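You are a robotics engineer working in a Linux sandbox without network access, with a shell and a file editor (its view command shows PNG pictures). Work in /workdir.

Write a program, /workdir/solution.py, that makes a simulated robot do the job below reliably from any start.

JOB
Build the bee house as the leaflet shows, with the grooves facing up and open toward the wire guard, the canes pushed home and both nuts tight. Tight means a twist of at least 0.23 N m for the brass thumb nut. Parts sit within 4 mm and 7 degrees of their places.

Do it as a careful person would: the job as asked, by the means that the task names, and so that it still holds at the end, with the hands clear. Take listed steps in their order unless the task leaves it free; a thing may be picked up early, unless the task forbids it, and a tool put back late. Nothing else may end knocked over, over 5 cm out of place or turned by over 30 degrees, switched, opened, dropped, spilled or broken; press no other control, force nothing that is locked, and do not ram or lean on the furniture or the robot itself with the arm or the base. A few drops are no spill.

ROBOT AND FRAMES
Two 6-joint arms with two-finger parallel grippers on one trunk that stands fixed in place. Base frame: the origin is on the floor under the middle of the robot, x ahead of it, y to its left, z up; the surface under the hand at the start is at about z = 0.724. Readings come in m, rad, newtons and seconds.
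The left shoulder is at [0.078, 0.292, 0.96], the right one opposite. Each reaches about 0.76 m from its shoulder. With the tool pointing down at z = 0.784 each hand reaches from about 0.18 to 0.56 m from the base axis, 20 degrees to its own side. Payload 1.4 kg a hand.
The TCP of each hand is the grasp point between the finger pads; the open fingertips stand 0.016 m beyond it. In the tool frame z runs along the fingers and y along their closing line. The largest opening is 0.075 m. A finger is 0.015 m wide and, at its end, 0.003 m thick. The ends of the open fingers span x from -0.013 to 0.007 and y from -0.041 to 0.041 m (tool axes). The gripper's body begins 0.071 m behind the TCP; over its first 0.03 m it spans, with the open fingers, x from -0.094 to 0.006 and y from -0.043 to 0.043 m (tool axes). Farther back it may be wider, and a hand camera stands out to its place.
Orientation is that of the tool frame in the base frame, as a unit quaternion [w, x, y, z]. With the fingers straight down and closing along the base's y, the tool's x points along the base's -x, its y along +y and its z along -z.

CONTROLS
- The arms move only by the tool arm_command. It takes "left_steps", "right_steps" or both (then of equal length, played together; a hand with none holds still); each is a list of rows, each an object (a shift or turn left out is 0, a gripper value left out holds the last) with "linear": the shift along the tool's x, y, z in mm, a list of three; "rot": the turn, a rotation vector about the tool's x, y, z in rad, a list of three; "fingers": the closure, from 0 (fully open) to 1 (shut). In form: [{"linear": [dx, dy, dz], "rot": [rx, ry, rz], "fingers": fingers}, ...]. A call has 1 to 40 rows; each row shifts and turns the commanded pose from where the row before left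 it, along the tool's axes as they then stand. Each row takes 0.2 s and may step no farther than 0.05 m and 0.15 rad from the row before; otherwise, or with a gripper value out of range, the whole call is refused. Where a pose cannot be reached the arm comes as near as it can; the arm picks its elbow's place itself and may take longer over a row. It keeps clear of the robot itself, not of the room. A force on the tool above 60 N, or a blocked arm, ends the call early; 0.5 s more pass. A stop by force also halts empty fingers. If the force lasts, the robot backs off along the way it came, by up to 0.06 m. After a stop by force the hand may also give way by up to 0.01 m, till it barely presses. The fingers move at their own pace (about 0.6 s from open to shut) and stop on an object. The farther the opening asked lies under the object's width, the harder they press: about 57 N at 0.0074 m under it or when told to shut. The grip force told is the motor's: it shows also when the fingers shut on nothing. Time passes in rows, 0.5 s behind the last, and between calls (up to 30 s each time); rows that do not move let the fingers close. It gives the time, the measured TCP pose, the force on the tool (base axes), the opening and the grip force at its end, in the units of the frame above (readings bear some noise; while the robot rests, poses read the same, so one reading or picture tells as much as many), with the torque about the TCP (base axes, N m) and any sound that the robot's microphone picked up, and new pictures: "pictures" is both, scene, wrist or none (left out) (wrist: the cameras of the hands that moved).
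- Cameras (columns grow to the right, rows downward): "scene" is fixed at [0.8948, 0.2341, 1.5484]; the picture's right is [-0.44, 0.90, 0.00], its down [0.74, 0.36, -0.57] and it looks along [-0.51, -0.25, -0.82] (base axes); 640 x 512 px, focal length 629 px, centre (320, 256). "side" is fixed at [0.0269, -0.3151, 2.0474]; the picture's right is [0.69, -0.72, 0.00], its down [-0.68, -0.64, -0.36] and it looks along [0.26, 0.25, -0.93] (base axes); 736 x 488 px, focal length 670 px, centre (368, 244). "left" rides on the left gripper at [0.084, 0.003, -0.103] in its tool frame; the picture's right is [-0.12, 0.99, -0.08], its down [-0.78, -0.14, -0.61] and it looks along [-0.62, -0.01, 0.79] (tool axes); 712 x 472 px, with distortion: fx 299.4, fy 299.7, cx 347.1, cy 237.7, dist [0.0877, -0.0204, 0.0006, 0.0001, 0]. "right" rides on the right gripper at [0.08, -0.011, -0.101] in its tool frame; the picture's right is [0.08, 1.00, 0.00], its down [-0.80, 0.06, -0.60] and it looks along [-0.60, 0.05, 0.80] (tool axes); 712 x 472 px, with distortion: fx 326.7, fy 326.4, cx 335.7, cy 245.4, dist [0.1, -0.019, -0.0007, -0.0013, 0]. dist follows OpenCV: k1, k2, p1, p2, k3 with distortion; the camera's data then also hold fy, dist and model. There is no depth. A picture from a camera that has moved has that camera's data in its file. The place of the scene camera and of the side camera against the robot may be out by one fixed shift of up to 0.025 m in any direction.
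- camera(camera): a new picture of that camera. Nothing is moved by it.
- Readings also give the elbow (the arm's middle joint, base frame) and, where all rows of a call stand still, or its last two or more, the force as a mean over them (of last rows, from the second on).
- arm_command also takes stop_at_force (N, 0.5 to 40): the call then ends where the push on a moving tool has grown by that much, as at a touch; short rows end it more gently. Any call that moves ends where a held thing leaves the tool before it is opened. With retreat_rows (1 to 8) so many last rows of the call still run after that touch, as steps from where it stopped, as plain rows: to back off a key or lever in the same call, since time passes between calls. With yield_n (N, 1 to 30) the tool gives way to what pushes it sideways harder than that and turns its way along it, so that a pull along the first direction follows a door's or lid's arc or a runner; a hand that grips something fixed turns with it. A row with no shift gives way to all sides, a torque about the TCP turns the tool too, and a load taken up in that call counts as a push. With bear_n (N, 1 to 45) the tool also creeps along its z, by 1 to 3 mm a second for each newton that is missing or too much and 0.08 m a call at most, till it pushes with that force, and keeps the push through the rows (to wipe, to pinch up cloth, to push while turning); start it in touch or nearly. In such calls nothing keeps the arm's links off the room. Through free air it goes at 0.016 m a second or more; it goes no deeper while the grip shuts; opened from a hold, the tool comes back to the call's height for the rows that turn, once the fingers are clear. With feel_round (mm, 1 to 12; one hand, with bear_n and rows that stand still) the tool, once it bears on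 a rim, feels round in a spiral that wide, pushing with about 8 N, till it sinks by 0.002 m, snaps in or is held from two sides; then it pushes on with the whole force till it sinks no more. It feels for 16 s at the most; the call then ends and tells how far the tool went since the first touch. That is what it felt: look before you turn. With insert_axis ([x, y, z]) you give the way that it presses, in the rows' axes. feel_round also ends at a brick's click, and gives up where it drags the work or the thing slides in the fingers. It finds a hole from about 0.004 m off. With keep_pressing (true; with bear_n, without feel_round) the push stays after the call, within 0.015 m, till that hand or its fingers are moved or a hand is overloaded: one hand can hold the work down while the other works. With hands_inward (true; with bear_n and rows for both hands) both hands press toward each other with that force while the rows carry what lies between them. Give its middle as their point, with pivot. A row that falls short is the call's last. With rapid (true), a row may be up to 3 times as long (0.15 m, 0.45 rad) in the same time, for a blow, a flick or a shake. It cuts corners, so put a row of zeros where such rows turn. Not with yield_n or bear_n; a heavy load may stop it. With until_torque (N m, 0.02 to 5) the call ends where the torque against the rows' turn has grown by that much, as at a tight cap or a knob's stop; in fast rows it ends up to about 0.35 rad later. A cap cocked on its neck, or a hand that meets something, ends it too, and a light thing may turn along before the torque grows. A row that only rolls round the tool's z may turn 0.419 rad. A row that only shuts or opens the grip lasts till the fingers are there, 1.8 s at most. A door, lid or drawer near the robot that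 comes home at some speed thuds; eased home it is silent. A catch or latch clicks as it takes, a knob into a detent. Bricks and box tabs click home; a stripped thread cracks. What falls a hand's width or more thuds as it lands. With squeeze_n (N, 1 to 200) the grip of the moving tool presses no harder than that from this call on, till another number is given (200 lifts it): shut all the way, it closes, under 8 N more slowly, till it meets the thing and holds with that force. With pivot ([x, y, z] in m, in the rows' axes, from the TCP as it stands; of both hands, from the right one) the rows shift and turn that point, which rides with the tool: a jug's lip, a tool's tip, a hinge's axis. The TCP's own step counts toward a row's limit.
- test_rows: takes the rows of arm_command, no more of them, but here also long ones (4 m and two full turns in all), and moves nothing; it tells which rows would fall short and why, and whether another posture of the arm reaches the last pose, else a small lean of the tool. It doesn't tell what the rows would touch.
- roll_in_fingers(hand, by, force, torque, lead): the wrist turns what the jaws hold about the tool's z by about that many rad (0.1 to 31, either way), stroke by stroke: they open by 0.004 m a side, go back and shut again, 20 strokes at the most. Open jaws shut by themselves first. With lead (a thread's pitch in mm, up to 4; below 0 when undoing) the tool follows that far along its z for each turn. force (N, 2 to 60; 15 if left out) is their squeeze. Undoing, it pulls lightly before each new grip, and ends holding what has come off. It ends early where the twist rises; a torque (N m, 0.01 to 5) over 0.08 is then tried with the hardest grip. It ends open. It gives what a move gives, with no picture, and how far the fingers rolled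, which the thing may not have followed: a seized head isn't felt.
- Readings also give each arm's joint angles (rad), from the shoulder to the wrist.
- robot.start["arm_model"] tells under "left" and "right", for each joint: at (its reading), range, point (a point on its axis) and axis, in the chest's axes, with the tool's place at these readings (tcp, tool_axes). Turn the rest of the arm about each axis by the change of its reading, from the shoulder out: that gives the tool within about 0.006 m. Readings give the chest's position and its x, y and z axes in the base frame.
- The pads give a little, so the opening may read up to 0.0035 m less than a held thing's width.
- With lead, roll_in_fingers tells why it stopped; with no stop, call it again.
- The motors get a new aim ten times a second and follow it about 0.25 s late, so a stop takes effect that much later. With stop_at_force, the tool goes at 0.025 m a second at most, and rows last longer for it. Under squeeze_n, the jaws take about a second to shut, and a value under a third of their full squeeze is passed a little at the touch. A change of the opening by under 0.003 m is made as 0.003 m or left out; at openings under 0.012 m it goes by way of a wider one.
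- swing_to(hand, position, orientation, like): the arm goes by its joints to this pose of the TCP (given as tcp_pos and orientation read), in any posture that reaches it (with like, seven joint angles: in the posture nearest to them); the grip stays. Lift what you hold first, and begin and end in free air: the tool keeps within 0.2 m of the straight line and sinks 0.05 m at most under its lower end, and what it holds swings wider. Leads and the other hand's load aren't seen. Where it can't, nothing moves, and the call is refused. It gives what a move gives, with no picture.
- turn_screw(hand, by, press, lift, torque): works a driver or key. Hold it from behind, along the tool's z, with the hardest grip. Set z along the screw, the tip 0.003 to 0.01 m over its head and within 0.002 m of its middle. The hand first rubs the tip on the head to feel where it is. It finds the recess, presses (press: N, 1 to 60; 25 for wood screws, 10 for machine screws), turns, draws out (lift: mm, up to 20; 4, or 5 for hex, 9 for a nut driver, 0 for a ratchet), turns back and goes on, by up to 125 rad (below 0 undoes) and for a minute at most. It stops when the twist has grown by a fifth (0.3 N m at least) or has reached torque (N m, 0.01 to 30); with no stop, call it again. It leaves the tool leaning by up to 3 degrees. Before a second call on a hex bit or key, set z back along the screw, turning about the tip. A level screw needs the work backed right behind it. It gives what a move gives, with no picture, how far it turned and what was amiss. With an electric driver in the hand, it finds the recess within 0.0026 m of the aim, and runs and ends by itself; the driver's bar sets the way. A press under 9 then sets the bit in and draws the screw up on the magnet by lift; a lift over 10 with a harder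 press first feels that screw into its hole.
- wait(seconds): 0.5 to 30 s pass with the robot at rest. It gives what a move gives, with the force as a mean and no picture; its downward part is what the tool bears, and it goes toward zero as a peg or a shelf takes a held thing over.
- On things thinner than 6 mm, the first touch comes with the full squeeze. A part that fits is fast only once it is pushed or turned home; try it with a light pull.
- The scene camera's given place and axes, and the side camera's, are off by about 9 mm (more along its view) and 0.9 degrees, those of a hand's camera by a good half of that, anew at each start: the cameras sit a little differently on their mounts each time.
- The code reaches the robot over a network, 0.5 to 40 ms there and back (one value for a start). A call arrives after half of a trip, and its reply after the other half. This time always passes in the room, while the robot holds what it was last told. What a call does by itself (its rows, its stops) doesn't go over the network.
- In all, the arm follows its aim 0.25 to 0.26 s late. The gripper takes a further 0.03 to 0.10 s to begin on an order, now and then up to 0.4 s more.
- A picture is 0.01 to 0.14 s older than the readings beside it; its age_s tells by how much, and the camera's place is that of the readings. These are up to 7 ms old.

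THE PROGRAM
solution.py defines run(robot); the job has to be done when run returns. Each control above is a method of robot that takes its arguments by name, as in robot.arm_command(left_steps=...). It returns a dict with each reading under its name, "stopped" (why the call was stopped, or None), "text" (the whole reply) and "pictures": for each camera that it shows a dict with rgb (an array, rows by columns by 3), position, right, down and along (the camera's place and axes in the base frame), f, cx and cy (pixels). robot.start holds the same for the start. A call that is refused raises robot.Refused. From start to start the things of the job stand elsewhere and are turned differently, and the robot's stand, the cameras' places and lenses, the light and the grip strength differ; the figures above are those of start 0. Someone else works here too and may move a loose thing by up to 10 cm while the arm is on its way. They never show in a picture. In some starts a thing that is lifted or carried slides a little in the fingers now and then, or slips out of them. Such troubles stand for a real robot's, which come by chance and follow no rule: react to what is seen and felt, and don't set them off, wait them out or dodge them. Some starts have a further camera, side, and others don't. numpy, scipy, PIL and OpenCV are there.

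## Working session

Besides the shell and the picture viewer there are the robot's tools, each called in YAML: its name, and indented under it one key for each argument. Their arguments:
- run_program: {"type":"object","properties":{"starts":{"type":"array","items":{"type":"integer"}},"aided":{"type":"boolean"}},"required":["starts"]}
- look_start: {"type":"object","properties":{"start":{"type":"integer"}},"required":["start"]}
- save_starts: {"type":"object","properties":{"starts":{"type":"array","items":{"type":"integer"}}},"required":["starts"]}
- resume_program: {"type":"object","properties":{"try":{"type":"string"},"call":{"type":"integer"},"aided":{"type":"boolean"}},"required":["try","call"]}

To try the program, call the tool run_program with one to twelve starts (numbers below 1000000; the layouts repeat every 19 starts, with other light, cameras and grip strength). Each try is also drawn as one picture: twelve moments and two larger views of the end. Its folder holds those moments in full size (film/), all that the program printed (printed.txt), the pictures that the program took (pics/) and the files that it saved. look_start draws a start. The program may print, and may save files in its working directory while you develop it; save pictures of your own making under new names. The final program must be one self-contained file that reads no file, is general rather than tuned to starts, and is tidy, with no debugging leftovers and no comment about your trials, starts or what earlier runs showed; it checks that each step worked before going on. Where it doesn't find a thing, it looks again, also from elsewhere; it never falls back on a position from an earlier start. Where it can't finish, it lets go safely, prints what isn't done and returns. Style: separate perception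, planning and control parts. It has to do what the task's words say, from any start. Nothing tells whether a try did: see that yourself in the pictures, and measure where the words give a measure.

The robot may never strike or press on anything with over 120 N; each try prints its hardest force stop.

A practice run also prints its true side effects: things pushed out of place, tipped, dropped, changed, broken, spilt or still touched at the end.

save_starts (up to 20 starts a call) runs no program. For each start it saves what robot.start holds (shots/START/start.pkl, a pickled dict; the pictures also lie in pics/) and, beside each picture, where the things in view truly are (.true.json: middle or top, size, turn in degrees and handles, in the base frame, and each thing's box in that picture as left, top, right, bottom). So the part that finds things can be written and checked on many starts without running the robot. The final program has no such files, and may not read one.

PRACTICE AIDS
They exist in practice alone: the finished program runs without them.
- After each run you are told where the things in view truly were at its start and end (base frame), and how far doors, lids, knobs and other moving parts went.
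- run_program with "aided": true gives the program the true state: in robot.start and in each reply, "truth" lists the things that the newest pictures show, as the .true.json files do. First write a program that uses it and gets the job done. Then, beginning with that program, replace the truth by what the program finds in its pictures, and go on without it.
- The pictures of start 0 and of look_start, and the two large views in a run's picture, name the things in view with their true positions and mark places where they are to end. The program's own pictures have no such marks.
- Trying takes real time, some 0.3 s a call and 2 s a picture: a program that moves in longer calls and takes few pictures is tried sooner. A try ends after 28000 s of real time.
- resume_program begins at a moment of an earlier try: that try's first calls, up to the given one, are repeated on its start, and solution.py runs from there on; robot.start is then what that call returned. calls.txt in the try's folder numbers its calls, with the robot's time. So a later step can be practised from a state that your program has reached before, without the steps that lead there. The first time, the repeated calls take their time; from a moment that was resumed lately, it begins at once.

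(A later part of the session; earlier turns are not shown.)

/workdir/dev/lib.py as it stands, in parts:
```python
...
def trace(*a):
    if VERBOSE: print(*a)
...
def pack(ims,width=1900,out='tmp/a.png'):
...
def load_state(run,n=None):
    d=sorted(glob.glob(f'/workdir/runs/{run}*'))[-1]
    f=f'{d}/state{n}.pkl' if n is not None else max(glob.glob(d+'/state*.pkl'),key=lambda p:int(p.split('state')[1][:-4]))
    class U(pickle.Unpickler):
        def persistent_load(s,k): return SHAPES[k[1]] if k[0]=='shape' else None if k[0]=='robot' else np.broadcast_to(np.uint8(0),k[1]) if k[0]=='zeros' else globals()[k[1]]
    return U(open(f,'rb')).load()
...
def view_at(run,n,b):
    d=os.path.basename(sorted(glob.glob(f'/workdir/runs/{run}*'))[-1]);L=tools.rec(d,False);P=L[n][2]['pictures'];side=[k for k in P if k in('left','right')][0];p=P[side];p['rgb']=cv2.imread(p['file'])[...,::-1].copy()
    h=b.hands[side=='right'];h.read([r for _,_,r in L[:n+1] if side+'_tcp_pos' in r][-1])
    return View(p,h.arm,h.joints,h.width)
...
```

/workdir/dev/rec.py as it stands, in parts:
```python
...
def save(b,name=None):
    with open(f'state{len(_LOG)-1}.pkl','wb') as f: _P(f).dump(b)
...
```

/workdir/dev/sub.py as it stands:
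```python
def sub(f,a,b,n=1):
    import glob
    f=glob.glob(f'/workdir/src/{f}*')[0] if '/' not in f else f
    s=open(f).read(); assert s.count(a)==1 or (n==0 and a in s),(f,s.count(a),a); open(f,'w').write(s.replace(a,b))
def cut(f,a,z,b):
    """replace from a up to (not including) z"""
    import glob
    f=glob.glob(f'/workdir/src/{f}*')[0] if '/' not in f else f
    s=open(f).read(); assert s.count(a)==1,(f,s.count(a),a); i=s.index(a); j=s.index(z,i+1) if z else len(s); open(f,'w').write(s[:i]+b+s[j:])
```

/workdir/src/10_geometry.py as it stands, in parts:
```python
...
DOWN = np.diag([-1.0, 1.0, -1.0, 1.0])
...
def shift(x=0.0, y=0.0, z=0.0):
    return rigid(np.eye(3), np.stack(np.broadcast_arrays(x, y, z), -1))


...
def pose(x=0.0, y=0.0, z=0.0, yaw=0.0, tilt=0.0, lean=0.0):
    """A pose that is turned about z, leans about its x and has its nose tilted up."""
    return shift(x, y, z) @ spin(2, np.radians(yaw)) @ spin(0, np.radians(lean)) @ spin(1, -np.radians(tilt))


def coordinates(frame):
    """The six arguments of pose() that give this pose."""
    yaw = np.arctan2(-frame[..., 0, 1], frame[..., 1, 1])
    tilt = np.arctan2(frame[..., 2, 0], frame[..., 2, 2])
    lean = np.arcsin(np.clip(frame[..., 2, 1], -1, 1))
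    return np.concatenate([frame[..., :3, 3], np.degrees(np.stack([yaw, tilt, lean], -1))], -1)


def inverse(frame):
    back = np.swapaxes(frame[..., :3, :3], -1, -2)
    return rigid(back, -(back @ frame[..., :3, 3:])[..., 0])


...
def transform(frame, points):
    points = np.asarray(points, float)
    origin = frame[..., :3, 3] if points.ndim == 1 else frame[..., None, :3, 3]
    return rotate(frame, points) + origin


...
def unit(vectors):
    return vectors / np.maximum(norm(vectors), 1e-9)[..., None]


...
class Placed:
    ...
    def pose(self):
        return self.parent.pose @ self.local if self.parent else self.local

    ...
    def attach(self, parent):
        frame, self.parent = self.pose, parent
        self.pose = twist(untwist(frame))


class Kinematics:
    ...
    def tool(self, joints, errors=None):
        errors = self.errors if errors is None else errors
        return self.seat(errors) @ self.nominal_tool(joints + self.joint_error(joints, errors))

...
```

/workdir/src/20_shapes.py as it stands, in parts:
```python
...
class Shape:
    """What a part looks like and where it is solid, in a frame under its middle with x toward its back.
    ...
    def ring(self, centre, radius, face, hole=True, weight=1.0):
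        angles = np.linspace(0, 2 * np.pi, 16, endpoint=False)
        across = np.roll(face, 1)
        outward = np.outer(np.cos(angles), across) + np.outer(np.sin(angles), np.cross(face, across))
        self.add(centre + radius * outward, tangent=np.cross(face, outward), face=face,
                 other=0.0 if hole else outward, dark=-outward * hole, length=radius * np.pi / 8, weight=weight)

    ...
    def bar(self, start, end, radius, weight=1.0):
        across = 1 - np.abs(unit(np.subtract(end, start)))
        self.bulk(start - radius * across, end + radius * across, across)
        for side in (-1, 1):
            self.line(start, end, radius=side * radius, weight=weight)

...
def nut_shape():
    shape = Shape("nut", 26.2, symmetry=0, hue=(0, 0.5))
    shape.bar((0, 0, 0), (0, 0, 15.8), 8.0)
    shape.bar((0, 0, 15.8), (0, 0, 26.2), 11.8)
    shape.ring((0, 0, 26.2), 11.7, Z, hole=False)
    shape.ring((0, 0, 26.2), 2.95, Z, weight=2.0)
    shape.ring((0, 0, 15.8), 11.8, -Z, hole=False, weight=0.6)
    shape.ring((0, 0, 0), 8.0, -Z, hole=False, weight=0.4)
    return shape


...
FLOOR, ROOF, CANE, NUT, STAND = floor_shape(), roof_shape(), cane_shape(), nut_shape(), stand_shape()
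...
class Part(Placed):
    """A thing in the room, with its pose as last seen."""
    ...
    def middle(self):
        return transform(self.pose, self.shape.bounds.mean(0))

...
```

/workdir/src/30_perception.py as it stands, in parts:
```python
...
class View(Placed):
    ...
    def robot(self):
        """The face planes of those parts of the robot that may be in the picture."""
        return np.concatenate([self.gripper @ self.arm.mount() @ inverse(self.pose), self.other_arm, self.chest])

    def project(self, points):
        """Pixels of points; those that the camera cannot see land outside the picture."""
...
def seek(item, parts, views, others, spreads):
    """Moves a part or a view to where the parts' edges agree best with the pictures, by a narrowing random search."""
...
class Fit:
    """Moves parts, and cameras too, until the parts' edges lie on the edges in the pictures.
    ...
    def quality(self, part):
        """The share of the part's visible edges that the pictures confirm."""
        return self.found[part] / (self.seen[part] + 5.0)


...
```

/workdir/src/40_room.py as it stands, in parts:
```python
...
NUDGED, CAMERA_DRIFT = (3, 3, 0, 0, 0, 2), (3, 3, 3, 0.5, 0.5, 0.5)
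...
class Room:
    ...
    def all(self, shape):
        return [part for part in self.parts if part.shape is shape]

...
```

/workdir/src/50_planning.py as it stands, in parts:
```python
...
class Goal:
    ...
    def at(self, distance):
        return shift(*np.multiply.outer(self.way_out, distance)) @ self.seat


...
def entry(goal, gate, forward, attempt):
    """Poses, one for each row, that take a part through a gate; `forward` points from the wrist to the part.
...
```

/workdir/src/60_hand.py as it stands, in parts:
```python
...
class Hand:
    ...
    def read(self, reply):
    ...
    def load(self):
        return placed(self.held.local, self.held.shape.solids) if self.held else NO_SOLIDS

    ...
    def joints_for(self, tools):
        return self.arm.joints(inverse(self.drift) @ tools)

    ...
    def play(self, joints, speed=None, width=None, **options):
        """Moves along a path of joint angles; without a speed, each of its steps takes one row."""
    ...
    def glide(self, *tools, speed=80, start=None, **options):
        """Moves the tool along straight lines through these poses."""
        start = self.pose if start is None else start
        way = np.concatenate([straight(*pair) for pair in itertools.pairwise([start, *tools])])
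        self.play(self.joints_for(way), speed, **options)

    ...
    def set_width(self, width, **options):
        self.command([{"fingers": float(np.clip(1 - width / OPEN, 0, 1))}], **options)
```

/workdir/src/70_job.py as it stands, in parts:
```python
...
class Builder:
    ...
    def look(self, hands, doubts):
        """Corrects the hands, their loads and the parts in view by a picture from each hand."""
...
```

resume_program:
  try: "032_start1"
  call: 300

```text
start 1: the program ran to its end; ended at 903 s after 20 calls; force stops 0; side effects: bee nut is still touched; picture: runs/035_start1/film.png
truly, at the start (base frame, m): bee house floor middle [0.513, -0.057, 0.777], turned -103.0 degrees; pale nest tray middle [0.431, 0.32, 0.722], turned -122.0 degrees; pale nest tray middle [0.394, 0.234, 0.722], turned 86.0 degrees; pale nest tray middle [0.297, -0.239, 0.722], turned 82.0 degrees; dark nest tray middle [0.291, -0.161, 0.722], turned 73.0 degrees; dark nest tray middle [0.265, -0.349, 0.722], turned 132.0 degrees; dark nest tray middle [0.367, 0.158, 0.722], turned 89.0 degrees; cane block middle [0.329, 0.079, 0.726], turned -79.0 degrees; cane block middle [0.337, -0.04, 0.726], turned -131.0 degrees; bamboo cane middle [0.634, 0.36, 0.726], turned -104.0 degrees; bamboo cane middle [0.629, 0.33, 0.726], turned -104.0 degrees; bamboo cane middle [0.618, 0.298, 0.726], turned -104.0 degrees; bamboo cane middle [0.611, 0.267, 0.726], turned -104.0 degrees; short wall middle [0.498, -0.172, 0.765], turned -14.0 degrees; long wall middle [0.491, -0.199, 0.765], turned -14.0 degrees; short wall middle [0.484, -0.226, 0.765], turned -14.0 degrees
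truly, at the end (base frame, m): bee house floor middle [0.427, -0.021, 0.777], turned -89.0 degrees; pale nest tray middle [0.43, 0.013, 0.748], turned -89.0 degrees; pale nest tray middle [0.429, 0.013, 0.764], turned -89.0 degrees; pale nest tray middle [0.429, 0.013, 0.78], turned -89.0 degrees; dark nest tray middle [0.431, -0.056, 0.748], turned -89.0 degrees; dark nest tray middle [0.432, -0.056, 0.78], turned -88.0 degrees; dark nest tray middle [0.431, -0.056, 0.764], turned -89.0 degrees; cane block middle [0.43, 0.013, 0.8], turned -88.0 degrees; cane block middle [0.431, -0.056, 0.8], turned -87.0 degrees; bamboo cane middle [0.424, 0.025, 0.799], turned -88.0 degrees; bamboo cane middle [0.425, -0.068, 0.799], turned -87.0 degrees; bamboo cane middle [0.423, -0.044, 0.799], turned -87.0 degrees; bamboo cane middle [0.424, 0.001, 0.799], turned -88.0 degrees; short wall middle [0.432, -0.09, 0.771], turned 1.0 degrees; long wall middle [0.489, -0.02, 0.771], turned 91.0 degrees; short wall middle [0.429, 0.048, 0.771], turned 2.0 degrees
real 441 in calls 441 calls 21
```

```bash
cd /workdir && ./tr
```

```text
0 [0.50 0.87 0.00]
2 0 0 0 [-1.3 0.66 5.9] [1.0 0.20 1.0]
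4 1 0 0 [-4.3 6.0 4.9] [-2.4 1.8 0.00]
6 0 1.50 0 [-3.7 4.4 5.6] [5.0 -0.90 3.2]
8 1 1.50 0 [-2.9 7.2 3.9] [-2.4 0.90 0.90]
10 0 0 1.50 [-4.0 5.0 4.1] [-1.0 0.50 0.90]
12 1 0 1.50 [-2.7 7.2 3.3] [-1.9 0.50 0.40]
14 0 -1.50 0 [-3.6 5.2 3.7] [0.40 -0.10 0.40]
16 1 -1.50 0 [-2.6 7.6 3.2] [-5.7 3.4 1.0]
18 0 0 -1.50 [-3.5 5.4 3.4] [0.10 0.60 0.10]
20 1 0 -1.50 [-2.9 6.7 3.1] [-3.8 1.6 -0.30]
```

```bash
cd /workdir && cat > dev/e8.py <<'E'
def main(robot):
    self=b=load('/workdir/runs/032_start1/state6.pkl',robot)
    hand,other=b.hands;goal=b.goal;part=hand.held
    eyes=[hand,other]
    def show(tag,look=False):
        if look: self.look(eyes,{self.floor:NUDGED}|({} if hand.held else {part:(1,1,3,1,1,0)}))
        r=[l[2] for l in _LOG if 'left_wrist_torque' in l[2]][-1]
        trace(tag,coordinates(inverse(self.floor.pose@goal.seat)@part.pose),'tool',coordinates(inverse(self.floor.pose@goal.seat)@hand.pose@DOWN),hand.force,r.get('left_wrist_torque'),hand.width,[l for l in r['text'].split('\n') if not l.startswith(('left_','right_','chest','clock'))])
    G=inverse(part.local);forward=unit(-part.local[0, :3] * [1, 1, 0]);trace(forward)
    for k in range(2):
        tools=self.floor.pose@entry(goal,12,forward,1)@G
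        hand.glide(shift(z=14)@hand.pose);show('lift')
        hand.glide(shift(z=4)@tools[0],tools[0]);show('start')
        hand.play(hand.joints_for(tools),picture=True);show('in',1)
    hand.set_width(32,picture=True);part.attach(self.floor);hand.held=None;show('open',1)
    T=lambda d,a:self.floor.pose@goal.at(d)@pose(z=28,yaw=a)@DOWN
    hand.glide(T(6,60));show('centred');save(b)
    for k in range(2):
        r=robot.roll_in_fingers(hand='left',by=3.14,force=20,torque=0.3,lead=2);hand.read(r);hand.aim=hand.reading;show('rolled',1)
    save(b)
E
./mk e8
```

```text
1964 solution.py
```

resume_program:
  try: "032_start1"
  call: 300

```text
start 1: the program ran to its end; ended at 852 s after 17 calls; force stops 0; side effects: bee nut is still touched; picture: runs/036_start1/film.png
truly, at the start (base frame, m): bee house floor middle [0.513, -0.057, 0.777], turned -103.0 degrees; pale nest tray middle [0.431, 0.32, 0.722], turned -122.0 degrees; pale nest tray middle [0.394, 0.234, 0.722], turned 86.0 degrees; pale nest tray middle [0.297, -0.239, 0.722], turned 82.0 degrees; dark nest tray middle [0.291, -0.161, 0.722], turned 73.0 degrees; dark nest tray middle [0.265, -0.349, 0.722], turned 132.0 degrees; dark nest tray middle [0.367, 0.158, 0.722], turned 89.0 degrees; cane block middle [0.329, 0.079, 0.726], turned -79.0 degrees; cane block middle [0.337, -0.04, 0.726], turned -131.0 degrees; bamboo cane middle [0.634, 0.36, 0.726], turned -104.0 degrees; bamboo cane middle [0.629, 0.33, 0.726], turned -104.0 degrees; bamboo cane middle [0.618, 0.298, 0.726], turned -104.0 degrees; bamboo cane middle [0.611, 0.267, 0.726], turned -104.0 degrees; short wall middle [0.498, -0.172, 0.765], turned -14.0 degrees; long wall middle [0.491, -0.199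, 0.765], turned -14.0 degrees; short wall middle [0.484, -0.226, 0.765], turned -14.0 degrees
truly, at the end (base frame, m): bee house floor middle [0.428, -0.026, 0.777], turned -91.0 degrees; pale nest tray middle [0.432, 0.007, 0.748], turned -91.0 degrees; pale nest tray middle [0.432, 0.007, 0.764], turned -91.0 degrees; pale nest tray middle [0.432, 0.007, 0.78], turned -91.0 degrees; dark nest tray middle [0.431, -0.061, 0.748], turned -91.0 degrees; dark nest tray middle [0.431, -0.061, 0.78], turned -90.0 degrees; dark nest tray middle [0.431, -0.061, 0.764], turned -91.0 degrees; cane block middle [0.432, 0.008, 0.8], turned -90.0 degrees; cane block middle [0.43, -0.061, 0.8], turned -89.0 degrees; bamboo cane middle [0.426, 0.021, 0.799], turned -90.0 degrees; bamboo cane middle [0.424, -0.073, 0.799], turned -89.0 degrees; bamboo cane middle [0.423, -0.049, 0.799], turned -89.0 degrees; bamboo cane middle [0.426, -0.004, 0.799], turned -90.0 degrees; short wall middle [0.431, -0.096, 0.771], turned -1.0 degrees; long wall middle [0.489, -0.027, 0.771], turned 89.0 degrees; short wall middle [0.433, 0.043, 0.771], turned -1.0 degrees
real 121 in calls 119 calls 18
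```

```bash
cd /workdir && ./tr
```

```text
0 [0.50 0.87 0.00]
1 lift [2.1 0.51 29.4 -0.03 -0.28 0.42] tool [1.6 -0.37 58.4 59.9 1.1 -2.1] [-0.90 0.80 0.00] [0.01, 0.0, 0.02] 21.50 ["left joints allow a turn about the tool's z of: [0.698, -0.349]"]
2 start [-1.0 -1.9 12.9 -0.03 -0.06 0.31] tool [-1.7 -2.7 41.8 59.9 1.1 -2.4] [2.1 -0.40 1.4] [0.03, 0.05, 0.01] 21.50 ["left joints allow a turn about the tool's z of: [0.873, -0.349]"]
4     look l [1.2 2.0 1.3] r [2.6 1.3 3.9] *nuut:0.62/77 *flor:0.75/125 roof:0.76/431 wird:0.75/87 wack:0.62/95
4 in [3.4 0.37 12.2 0.36 1.2 -0.32] tool [1.9 -0.40 41.5 60.3 0.65 -3.4] [1.6 -0.40 5.2] [0.07, 0.08, -0.02] 21.50 ["left joints allow a turn about the tool's z of: [1.047, -0.349]"]
5 lift [3.3 1.3 24.2 0.31 1.3 -0.01] tool [1.8 0.38 53.5 60.2 0.95 -3.3] [-2.8 2.5 -1.8] [-0.03, 0.03, 0.02] 21.50 ["left joints allow a turn about the tool's z of: [0.873, -0.349]"]
6 start [-1.4 -2.6 12.1 -0.09 0.37 0.62] tool [-2.4 -3.8 41.4 59.9 1.0 -2.2] [-4.5 2.9 -0.10] [0.01, -0.03, 0.0] 21.50 ["left joints allow a turn about the tool's z of: [1.047, -0.349]"]
8     look l [0.57 1.6 1.4] r [2.7 1.2 4.1] *nuut:0.63/79 *flor:0.73/122 roof:0.78/431 wird:0.73/87 wack:0.62/95
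8 in [0.53 -2.2 13.0 -0.11 0.08 -0.44] tool [-0.02 -2.5 41.5 59.8 0.55 -3.5] [0.20 -0.20 4.2] [0.05, 0.05, 0.0] 21.50 ["left joints allow a turn about the tool's z of: [1.047, -0.349]"]
10     look l [0.40 1.8 1.3] r [2.7 1.3 4.2] *flor:0.69/125 *nuut:0.33/96 roof:0.73/452 wird:0.73/87 wack:0.61/95
10 open [3.8 -5.0 7.2 -0.12 -1.5 -0.07] tool [0.22 -2.8 37.7 59.9 0.54 -3.5] [0.50 0.20 0.00] [-0.02, 0.01, 0.01] 32.50 ["left joints allow a turn about the tool's z of: [1.047, -0.349]"]
11 centred [3.8 -5.0 7.2 -0.12 -1.5 -0.07] tool [1.3 -1.00 34.0 60.0 -0.13 -0.30] [-1.6 0.50 -0.40] [-0.02, -0.02, 0.03] 32.50 ["left joints allow a turn about the tool's z of: [0.698, -0.349]"]
14     look l [-0.40 0.15 1.4] r [2.7 1.0 4.3] *flor:0.68/126 *nuut:0.17/80 roof:0.77/416 wird:0.73/87 wack:0.62/95
14 rolled [1.7 -3.1 5.8 -0.09 -1.5 -1.2] tool [-0.75 -1.3 32.1 60.1 -0.25 0.54] [-4.3 3.0 -0.10] [0.05, 0.01, 0.02] 22.20 ['fingers rolled: 0.0', 'strokes: 0', 'stopped: the arm has no room for the strokes']
17     look l [-0.75 0.72 1.0] r [2.6 0.88 4.2] *flor:0.67/129 *nuut:0.54/79 roof:0.76/424 wird:0.71/87 wack:0.62/95
17 rolled [0.07 -1.1 6.4 -0.07 0.38 -2.3] tool [-1.2 -1.3 32.3 60.0 -0.16 0.26] [0.90 -0.90 1.9] [0.07, 0.01, 0.05] 21.80 ['fingers rolled: 0.0', 'strokes: 0', 'stopped: the arm has no room for the strokes']
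```

```bash
cd /workdir && ./ov 036 1.5 k0007_left:530:400:830:720 k0009_left:530:400:830:720 k0013_left:530:400:830:720 k0016_left:530:400:830:720 k0008_right:560:440:860:760 k0010_right:560:440:860:760 k0014_right:560:440:860:760 k0017_right:560:440:860:760
```

```text
(no output)
```

View /workdir/tmp/a.png

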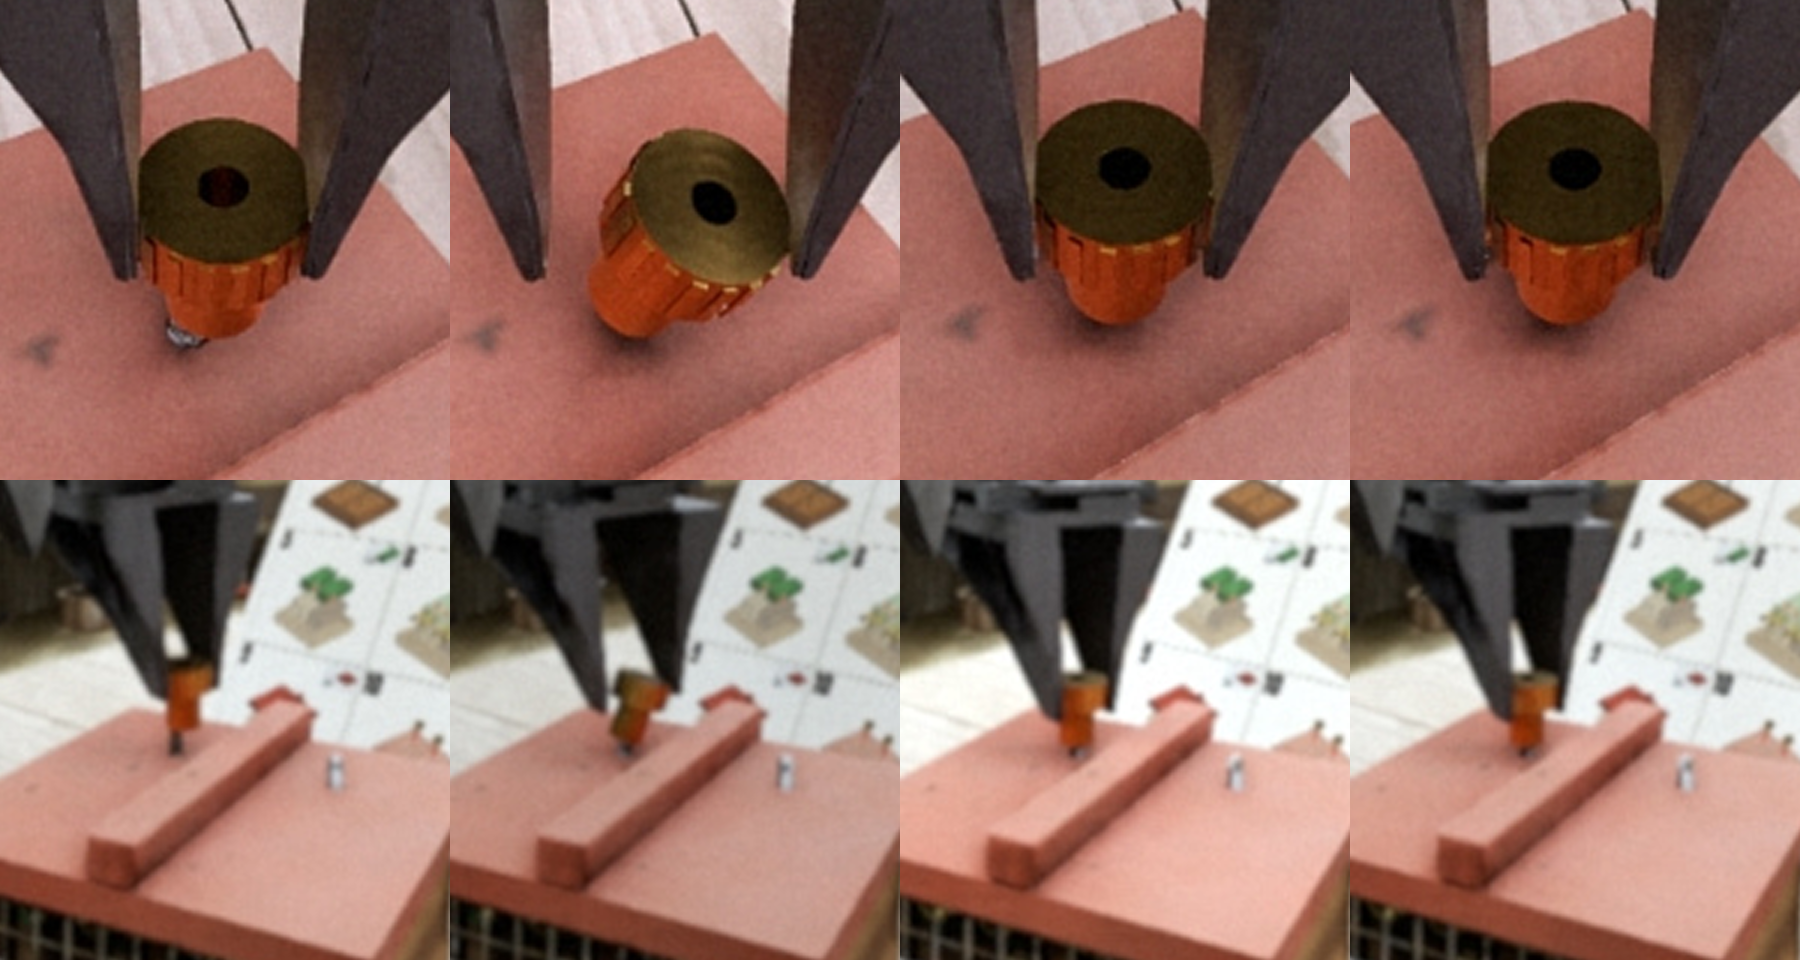

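```bash
cd /workdir && ./ov 036 2.8 o0008_l:600:470:760:660 o0004_l:600:470:760:660 o0008_r:620:520:820:710 o0008_l:800:754:960:944
```

```text
(no output)
```

View /workdir/tmp/a.png

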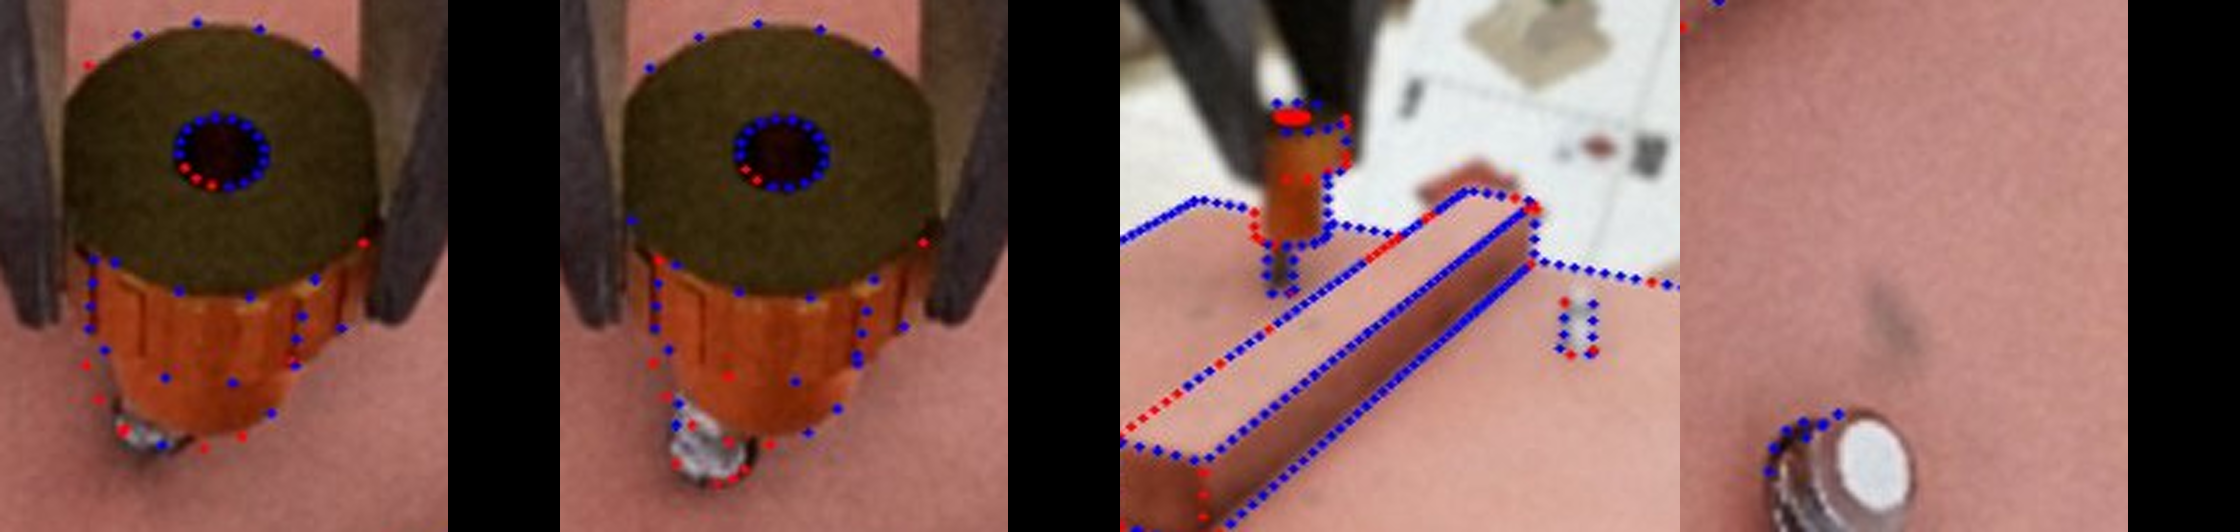

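```bash
cd /workdir && cat dev/lib.py | head -70; grep -n "" runs/031_start1/trace.txt | tail -9 | cut -c1-200
```

```text
import glob,os,sys,pickle,json,time
for _f in sorted(glob.glob('/workdir/src/*.py')): exec(compile(open(_f).read(),_f,'exec'))
import tools
VERBOSE=False
def trace(*a):
    if VERBOSE: print(*a)
np.set_printoptions(precision=2,suppress=True,linewidth=200)
def overlay(view,parts,others=None,scale=2,crop=True,match=False):
    im=cv2.resize(view.rgb[...,::-1],None,fx=scale,fy=scale,interpolation=cv2.INTER_CUBIC);allp=[]
    for p in parts:
        so=np.concatenate([np.zeros((0,8,3))]+[o.solids for o in (others if others is not None else parts) if o is not p])
        e=visible_edges(p,view,so)
        if not len(e): continue
        uv=(view.project(e['point'])+.5)*scale-.5;allp.append(uv)
        px,off,tr,sh=match_edges(e,view,1.5)
        for u,o,t in zip(uv,off,tr): cv2.circle(im,tuple(int(round(a*8)) for a in u),9,(255,0,0) if abs(o)<1 and t>.4 else (0,0,255),-1,cv2.LINE_AA,3)
    if crop and allp:
        a=np.concatenate(allp);lo=np.maximum(a.min(0)-40,0).astype(int);hi=(a.max(0)+40).astype(int);im=im[lo[1]:hi[1],lo[0]:hi[0]]
    return im[::-1,::-1].copy()
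def pack(ims,width=1900,out='tmp/a.png'):
    rows=[[]];w=0
    for i in ims:
        if w+i.shape[1]>width and rows[-1]: rows.append([]);w=0
        rows[-1].append(i);w+=i.shape[1]+4
    M=np.zeros((sum(max(i.shape[0] for i in r)+4 for r in rows),max(sum(i.shape[1]+4 for i in r) for r in rows),3),np.uint8);y=0
    for r in rows:
        x=0
        for i in r: M[y:y+i.shape[0],x:x+i.shape[1]]=i;x+=i.shape[1]+4
        y+=max(i.shape[0] for i in r)+4
    cv2.imwrite(out,M)
def truth(s):
    things={}
    for f in glob.glob(f'/workdir/shots/{s}/pics/*.true.json'):
        for t in json.load(open(f))['things']: things[(t['name'],tuple(t['centre']))]=t
    return list(things.values())
class FakeRobot:
    def __init__(s,start): s.start=start
def load_views(run,n=99):
    L=tools.rec(run);R=FakeRobot(L[0][2]);H={s:Hand(R,s) for s in ('left','right')};V=[]
    for name,kw,r in L[:n+1]:
        for s,h in H.items():
            if s+'_tcp_pos' in r: h.read(r)
            if s in (r.get('pictures') or {}): V.append(View(r['pictures'][s],h.arm,h.joints,h.width))
    return H,V
def srun(s): return ('013' if s<10 else '014')+f'_start{s}'
def survey_data(s,redo=False):
    H,V=load_views(srun(s));f=f'/workdir/tmp/cal{s}.pkl'
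    if redo or not os.path.exists(f):
        C=Calibration(V);good=np.bincount(C.point_of,C.misfit<1)>=3
        pickle.dump(([(h.arm.errors,h.arm.bracket) for h in H.values()],[v.pose for v in V],C.table,C.points[good],np.bincount(C.view_of,C.misfit<1).astype(int),C.state),open(f,'wb'))
    E,P,table,pts,cnt,state=pickle.load(open(f,'rb'))
    for h,e in zip(H.values(),E): h.arm.errors,h.arm.bracket=e
    for v,p in zip(V,P): v.pose=p
    return H,V,table,pts,cnt,state
def ortho(V,height,low=(100,-620),high=(800,560),cell=1.5):
    g=np.mgrid[high[0]:low[0]:-cell,high[1]:low[1]:-cell];P=np.dstack([*g,np.full(g.shape[1:],height)])
    tot=np.zeros(P.shape);W=np.zeros(P.shape[:2])
    for v in V:
        px=v.project(P);si=v.eye-P;w=(si[...,2]/dot(si,si)*300)**8*v.inside(px)*(sample(v.clear,px)>0)
        tot+=w[...,None]*sample(v.rgb,px);W+=w
    im=(tot/(W[...,None]+1e-12)).astype(np.uint8)[...,::-1].copy()
    return im,(lambda p:np.stack([(high[1]-np.asarray(p)[...,1])/cell,(high[0]-np.asarray(p)[...,0])/cell],-1))
def drawpart(im,to,p,txt='',col=(255,0,0)):
    b=p.shape.bounds;c=transform(p.pose,[[b[0,0],b[0,1],0],[b[1,0],b[0,1],0],[b[1,0]+10,0,0],[b[1,0],b[1,1],0],[b[0,0],b[1,1],0]])
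    cv2.polylines(im,[(to(c)*8).astype(np.int32)],True,col,1,cv2.LINE_AA,3)
    if txt: cv2.putText(im,txt,tuple((to(p.pose[:3,3])-[16,0]).astype(int)),0,0.45,(0,0,0),3);cv2.putText(im,txt,tuple((to(p.pose[:3,3])-[16,0]).astype(int)),0,0.45,(255,255,255),1)
SHAPES={v.name:v for v in list(globals().values()) if isinstance(v,Shape)}
def load_room(s):
    H,V=load_views(srun(s));E,P,table,parts,clutter=pickle.load(open(f'/workdir/tmp/room{s}.pkl','rb'))
    for h,e in zip(H.values(),E): h.arm.errors,h.arm.bracket=e
14:20     look l [1.0 0.95 0.46] r [2.0 1.3 3.5] *roof:0.73/465 wack:0.61/157 flor:0.75/133 wird:0.78/87 shll:0.84/31
15:20    placed 0.73 [0.38 0.19 0.30 0.22 -0.07 -0.11]
16:20 PLAN nut left 1.26 [441.6 445.2 0.10] [0.00 -60.0 0.00] 34.50
17:21     look l [-0.20 -1.2 -0.81] *nuut:0.70/57 nuut:0.72/52 flor:0.71/20
18:22    at grip [-0.06 1.7 -2.6]
19:23    width 21.50
20:24 [inf inf inf inf 1.3 inf inf inf inf 3.1 2.5 inf]
21:25     look l [0.73 2.2 0.46] *nuut:0.61/53 *flor:0.38/6 roof:0.76/149
22:25    hover [2.4 2.8 -3.4 -0.30 -0.68 0.27] grasp [-0.60 -1.8 30.3 60.5 0.20 -0.09]
```

```bash
cd /workdir && sed -n 70,200p dev/lib.py; cat > tmp/n2.py <<'E'
exec(open('dev/lib.py').read())
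b=load_state('031_start1',25)
hand=b.hands[0];part=hand.held;v=hand.view
print(coordinates(part.local@DOWN))
ims=[]
for f in ('031_start1/k0025_left','036_start1/k0007_left','036_start1/k0016_left','034_start1/k0006_left','034_start1/k0031_left'):
    im=cv2.imread(f'runs/{f}.jpg')[::-1,::-1][235:335,295:385]
    ims.append(cv2.resize(im,None,fx=4,fy=4,interpolation=cv2.INTER_CUBIC))
pack(ims)
E
./py tmp/n2.py
```

```text
    for h,e in zip(H.values(),E): h.arm.errors,h.arm.bracket=e
    for v,p in zip(V,P): v.pose=p
    R=Room.__new__(Room);R.table=table;R.parts=[Part(SHAPES[n],p) for n,p in parts];R.clutter=clutter;R.sightings={}
    return H,V,R
def drawroom(V,R,cell=2.0,txt=''):
    im,to=ortho(V,R.table+12,(120,-680),(860,580),cell)
    for p in R.parts: drawpart(im,to,p)
    for c in R.clutter: cv2.rectangle(im,tuple(to(c[0]).astype(int)),tuple(to(c[7]).astype(int)),(0,0,255),1)
    cv2.putText(im,str(txt),(5,25),0,0.9,(0,255,255),2)
    return im
def load_state(run,n=None):
    d=sorted(glob.glob(f'/workdir/runs/{run}*'))[-1]
    f=f'{d}/state{n}.pkl' if n is not None else max(glob.glob(d+'/state*.pkl'),key=lambda p:int(p.split('state')[1][:-4]))
    class U(pickle.Unpickler):
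        def persistent_load(s,k): return SHAPES[k[1]] if k[0]=='shape' else None if k[0]=='robot' else np.broadcast_to(np.uint8(0),k[1]) if k[0]=='zeros' else globals()[k[1]]
    return U(open(f,'rb')).load()
def moves(run):
    """(side, aim joints, reached joints, last two aim steps, reply)"""
    L=tools.rec(run,False);out=[]
    def T(r,s): return rigid(Rotation.from_quat(r[s+'_orientation'],scalar_first=True).as_matrix(),1000*np.array(r[s+'_tcp_pos']))
    for s in ('left','right'):
        K=Kinematics(s);aim=T(L[0][2],s);st=np.zeros(6)
        for i,(n,kw,r) in enumerate(L):
            if s+'_steps' not in kw: continue
            for row in kw[s+'_steps']:
                q0=K.nominal_joints(aim);aim=aim@twist(np.r_[row.get('linear',[0,0,0]),row.get('rot',[0,0,0])].astype(float));st=np.clip(st+(K.nominal_joints(aim)-q0)/.006,-1,1)
            if r['stopped']: aim=T(r,s);continue
            out.append((s,i,K.nominal_joints(aim),K.nominal_joints(T(r,s)),st,(T(r,s)-aim)[:3,3],r))
    return out
def view_at(run,n,b):
    d=os.path.basename(sorted(glob.glob(f'/workdir/runs/{run}*'))[-1]);L=tools.rec(d,False);P=L[n][2]['pictures'];side=[k for k in P if k in('left','right')][0];p=P[side];p['rgb']=cv2.imread(p['file'])[...,::-1].copy()
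    h=b.hands[side=='right'];h.read([r for _,_,r in L[:n+1] if side+'_tcp_pos' in r][-1])
    return View(p,h.arm,h.joints,h.width)
def rectify(v,frame,xs,ys,res=0.2):
    g=np.mgrid[xs[1]:xs[0]:-res,ys[1]:ys[0]:-res];P=transform(frame,np.dstack([*g,0*g[0]]).reshape(-1,3)).reshape(*g.shape[1:],3)
    im=cv2.remap(v.rgb[...,::-1].copy(),v.project(P).astype(np.float32),None,cv2.INTER_CUBIC)
    for x in range(int(np.ceil(xs[0]/10))*10,xs[1],10): r=int((xs[1]-x)/res);cv2.line(im,(0,r),(8,r),(0,0,255));cv2.putText(im,str(x),(10,r+4),0,.4,(0,0,255));im[r,::6]=(0,0,255)
    for y in range(int(np.ceil(ys[0]/10))*10,ys[1],10): r=int((ys[1]-y)/res);cv2.putText(im,str(y),(r-8,14),0,.4,(0,0,255));im[::6,min(r,im.shape[1]-1)]=(0,0,255)
    return im
[-1.74  0.4  30.28 60.46 -0.18  0.13]
```

```bash
cd /workdir && cat > tmp/n2.py <<'E'
exec(open('dev/lib.py').read())
def nut(rs=7.0,H=26.2,hh=10.4,rt=11.7,rh=11.8):
    shape = Shape("nut", H, symmetry=0, hue=(0, 0.5))
    shape.bar((0, 0, 0), (0, 0, H-hh), rs)
    shape.bar((0, 0, H-hh), (0, 0, H), rh)
    shape.ring((0, 0, H), rt, Z, hole=False)
    shape.ring((0, 0, H), 2.95, Z, weight=2.0)
    shape.ring((0, 0, H-hh), rh, -Z, hole=False, weight=0.6)
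    shape.ring((0, 0, 0), rs, -Z, hole=False, weight=0.4)
    return shape
ims=[]
def draw(v,p,rs,H,hh):
    c=v.project(p.middle[None])[0].astype(int);S=6
    im=cv2.resize(v.rgb[c[1]-45:c[1]+45,c[0]-38:c[0]+38,::-1],None,fx=S,fy=S,interpolation=cv2.INTER_CUBIC)
    a=np.linspace(0,2*np.pi,40)
    for r,z in ((11.7,H),(3,H),(12,H-hh),(rs,0)):
        for u in (v.project(transform(p.pose,np.c_[r*np.cos(a),r*np.sin(a),0*a+z]))-c+[38,45]+.5)*S-.5: cv2.circle(im,tuple(u.round().astype(int)),1,(255,255,0),-1)
    ims.append(im[::-1,::-1])
for run,st,n in (('031_start1',25,25),('036_start1',None,7),('036_start1',None,16),('034_start1',None,6),('034_start1',None,31)):
    b=load_state(run,st);v=view_at(run,n,b);h=b.hands[0]
    T=h.arm.tool(h.joints)
    p=Part(nut(),T@shift(0,0,29 if n!=6 else 36)@DOWN if n!=31 else T@shift(0,0,24)@DOWN)
    if n in (6,31): p.pose=pose(*p.pose[:3,3],coordinates(p.pose)[3])
    seek(p,[p],[v],[p],(2,2,3,0,0,0));f=Fit([p],[v],[p],{p:(2,2,3,.1,.1,.1)},(1,.5,.5,.5))
    print(f.quality(p),coordinates(DOWN@inverse(T)@p.pose));draw(v,p,7,26.2,10.4)
pack(ims,1400)
E
./py tmp/n2.py
```

```text
0.6232010933582472 [  1.12  -0.33 -29.52   0.    -0.     0.  ]
0.674206507204152 [  1.27  -0.31 -29.58   0.    -0.     0.  ]
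0.5819528071520512 [  2.6   -0.52 -27.33  -0.    -0.    -0.  ]
0.6983525244444696 [ -0.67   3.06 -35.67  -0.05  -1.09   2.88]
0.659547823017638 [  0.34   1.61 -23.61  -0.04  -0.81   2.68]
```

View /workdir/tmp/a.png

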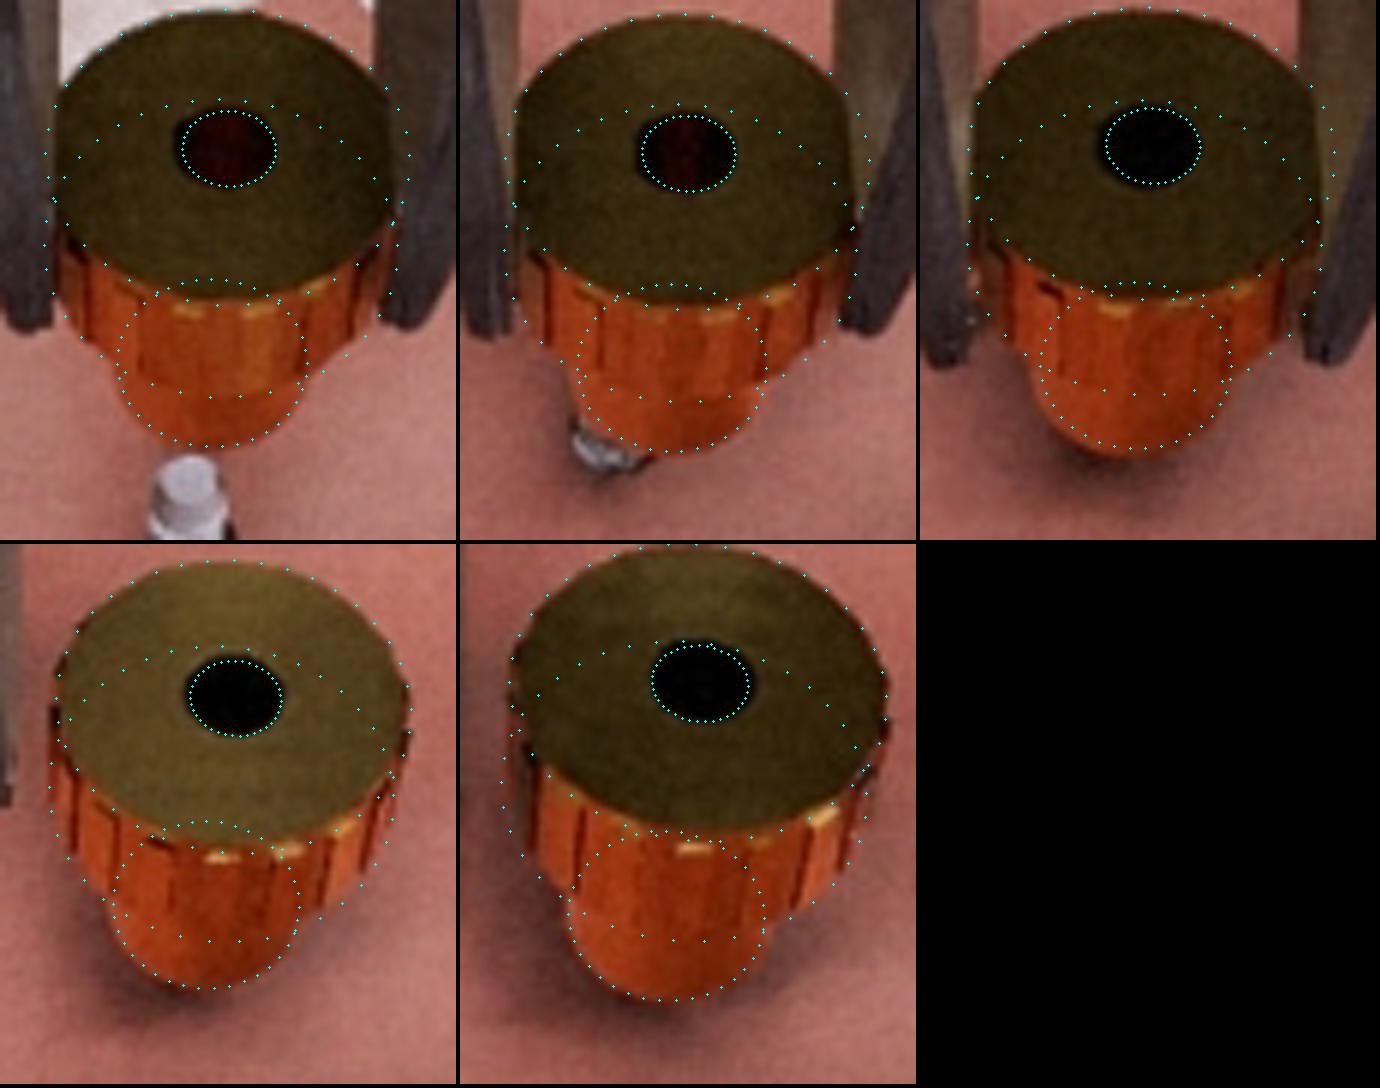

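```bash
cd /workdir && python3 - <<'E'
exec(open('dev/sub.py').read())
sub('20','(0, 0, 15.8), 8.0)','(0, 0, 15.8), 7.3)')
sub('20','2.95, Z, weight=2.0)','3.15, Z, weight=2.0)')
sub('20','''    shape.ring((0, 0, 15.8), 11.8, -Z, hole=False, weight=0.6)
    shape.ring((0, 0, 0), 8.0, -Z, hole=False, weight=0.4)''','''    shape.ring((0, 0, 15.8), 11.8, -Z, hole=False, weight=0.4)
    shape.ring((0, 0, 0), 7.3, -Z, hole=False)''')
E
cat > dev/e8.py <<'E'
def main(robot):
    self=b=load('/workdir/runs/036_start1/state17.pkl',robot)
    hand,other=b.hands;goal=b.goal;part,=[p for p in b.room.all(NUT) if p.parent]
    eyes=[hand,other]
    def show(tag,look=False):
        if look: self.look(eyes,{self.floor:NUDGED}|({} if hand.held else {part:(.3,.3,2,0,0,0)}))
        r=[l[2] for l in _LOG if 'left_wrist_torque' in l[2]][-1]
        trace(tag,coordinates(inverse(self.floor.pose@goal.seat)@part.pose),'tool',coordinates(inverse(self.floor.pose@goal.seat)@hand.pose@DOWN),coordinates(self.floor.pose)[[0,1,3]],hand.force,r.get('left_wrist_torque'),hand.width,r['clock'],[l for l in r['text'].split('\n') if not l.startswith(('left_','right_','chest','clock'))])
    part.local=goal.at(6);show('start',1)
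    T=lambda d,a:self.floor.pose@goal.at(d)@pose(z=28,yaw=a)@DOWN
    hand.set_width(0);hand.glide(shift(-45,35,-1)@hand.pose,speed=40);self.floor.pose=shift(*(hand.pose-T(6,60))[:2,3])@self.floor.pose
    hand.set_width(40);hand.glide(T(30,60),picture=True);self.look(eyes,{self.floor:(8,8,0,0,0,8)});show('dragged',1)
    hand.glide(T(30,20),T(30,-20),T(6,-20),speed=200,picture=True);show('centred',1);save(b)
    for k in range(2):
        r=robot.roll_in_fingers(hand='left',by=6.28,force=15,torque=0.3,lead=1.5);hand.read(r);hand.aim=hand.reading;show('rolled',1)
    save(b)
E
./mk e8; tail -1 runs/036_start1/calls.txt
```

```text
1960 solution.py
317 852.1 s camera
```

resume_program:
  try: "036_start1"
  call: 317

```text
start 1: the program ran to its end; ended at 996 s after 17 calls; force stops 0; side effects: none; picture: runs/037_start1/film.png
truly, at the start (base frame, m): bee house floor middle [0.513, -0.057, 0.777], turned -103.0 degrees; pale nest tray middle [0.431, 0.32, 0.722], turned -122.0 degrees; pale nest tray middle [0.394, 0.234, 0.722], turned 86.0 degrees; pale nest tray middle [0.297, -0.239, 0.722], turned 82.0 degrees; dark nest tray middle [0.291, -0.161, 0.722], turned 73.0 degrees; dark nest tray middle [0.265, -0.349, 0.722], turned 132.0 degrees; dark nest tray middle [0.367, 0.158, 0.722], turned 89.0 degrees; cane block middle [0.329, 0.079, 0.726], turned -79.0 degrees; cane block middle [0.337, -0.04, 0.726], turned -131.0 degrees; bamboo cane middle [0.634, 0.36, 0.726], turned -104.0 degrees; bamboo cane middle [0.629, 0.33, 0.726], turned -104.0 degrees; bamboo cane middle [0.618, 0.298, 0.726], turned -104.0 degrees; bamboo cane middle [0.611, 0.267, 0.726], turned -104.0 degrees; short wall middle [0.498, -0.172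, 0.765], turned -14.0 degrees; long wall middle [0.491, -0.199, 0.765], turned -14.0 degrees; short wall middle [0.484, -0.226, 0.765], turned -14.0 degrees
truly, at the end (base frame, m): bee house floor middle [0.413, 0.001, 0.777], turned -72.0 degrees; pale nest tray middle [0.406, 0.034, 0.748], turned -72.0 degrees; pale nest tray middle [0.406, 0.034, 0.764], turned -72.0 degrees; pale nest tray middle [0.406, 0.034, 0.78], turned -72.0 degrees; dark nest tray middle [0.427, -0.03, 0.748], turned -72.0 degrees; dark nest tray middle [0.428, -0.03, 0.78], turned -71.0 degrees; dark nest tray middle [0.427, -0.031, 0.764], turned -72.0 degrees; cane block middle [0.406, 0.035, 0.8], turned -71.0 degrees; cane block middle [0.427, -0.031, 0.8], turned -70.0 degrees; bamboo cane middle [0.396, 0.045, 0.799], turned -71.0 degrees; bamboo cane middle [0.425, -0.044, 0.799], turned -70.0 degrees; bamboo cane middle [0.416, -0.022, 0.799], turned -70.0 degrees; bamboo cane middle [0.404, 0.022, 0.799], turned -71.0 degrees; long wall middle [0.472, 0.021, 0.771], turned 108.0 degrees; short wall middle [0.395, 0.068, 0.771], turned 18.0 degrees; wire guard middle [0.356, -0.018, 0.771], turned 108.0 degrees
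real 312 in calls 309 calls 18
```

```bash
cd /workdir && ./tr
```

```text
2     look l [-0.53 0.71 1.0] r [2.9 0.85 4.2] *flor:0.65/130 *nuut:0.75/85 roof:0.77/426 wird:0.72/87 wack:0.61/95
2 start [-0.23 0.15 6.2 0.00 -0.09 -0.02] tool [-1.1 -1.2 32.3 59.9 -0.16 0.27] [430.1 -21.2 -0.15] [0.90 -0.90 1.9] [0.02, 0.02, 0.0] 21.80 852.10 ['taken']
7     look l [-0.84 -0.09 1.2] r [1.4 0.63 4.0] *flor:0.81/107 roof:0.74/395 nuut:0.77/107 wird:0.67/70 wack:0.60/95
9     look l [-0.63 0.09 1.2] r [1.6 0.75 4.2] *flor:0.82/105 *nuut:0.76/107 roof:0.75/397 wack:0.60/95 wird:0.68/70
9 dragged [0.14 0.23 5.9 -0.02 -0.20 -0.10] tool [-2.8 -0.36 56.8 41.1 0.10 -0.26] [413.2 8.1 19.2] [-4.3 2.3 0.20] [0.0, 0.0, -0.03] 39.80 858.90 ["left joints allow a turn about the tool's z of: [3.84, -0.349]"]
11     look l [0.22 2.2 0.67] r [1.7 0.67 4.3] *flor:0.82/106 *nuut:0.71/109 roof:0.75/385 wack:0.66/158 wird:0.60/89
11 centred [0.11 0.14 6.1 -0.02 -0.18 -0.17] tool [2.1 1.4 31.2 -19.8 0.05 -0.24] [413.3 8.3 19.3] [-0.50 -0.20 0.30] [0.0, 0.01, 0.01] 39.80 863.60 ["left joints allow a turn about the tool's z of: [2.793, -1.396]"]
14     look l [-0.66 1.2 -0.21] r [1.0 1.0 4.2] *flor:0.79/177 *nuut:0.76/106 roof:0.74/520 loll:0.44/15 wack:0.64/114
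14 rolled [0.13 0.61 5.4 -0.04 -0.13 -0.10] tool [1.7 1.8 31.0 -177.9 -0.49 0.38] [413.4 7.8 18.7] [0.50 -1.0 0.20] [-0.05, 0.0, 0.15] 75.00 927.90 ['fingers rolled: 2.775', 'strokes: 4']
17     look l [-0.60 2.1 0.22] r [0.88 0.90 4.2] *flor:0.82/112 *nuut:0.74/99 roof:0.78/514 wack:0.70/155 wird:0.64/73
17 rolled [0.23 0.51 5.6 -0.05 -0.10 -0.25] tool [-2.0 -4.4 71.4 -179.3 -1.4 -1.0] [413.7 7.5 18.8] [-0.40 -0.30 -0.70] [0.01, 0.01, -0.02] 0.00 995.50 ['fingers rolled: 0.017', 'strokes: 1', 'stopped: the grip shut on nothing']
```

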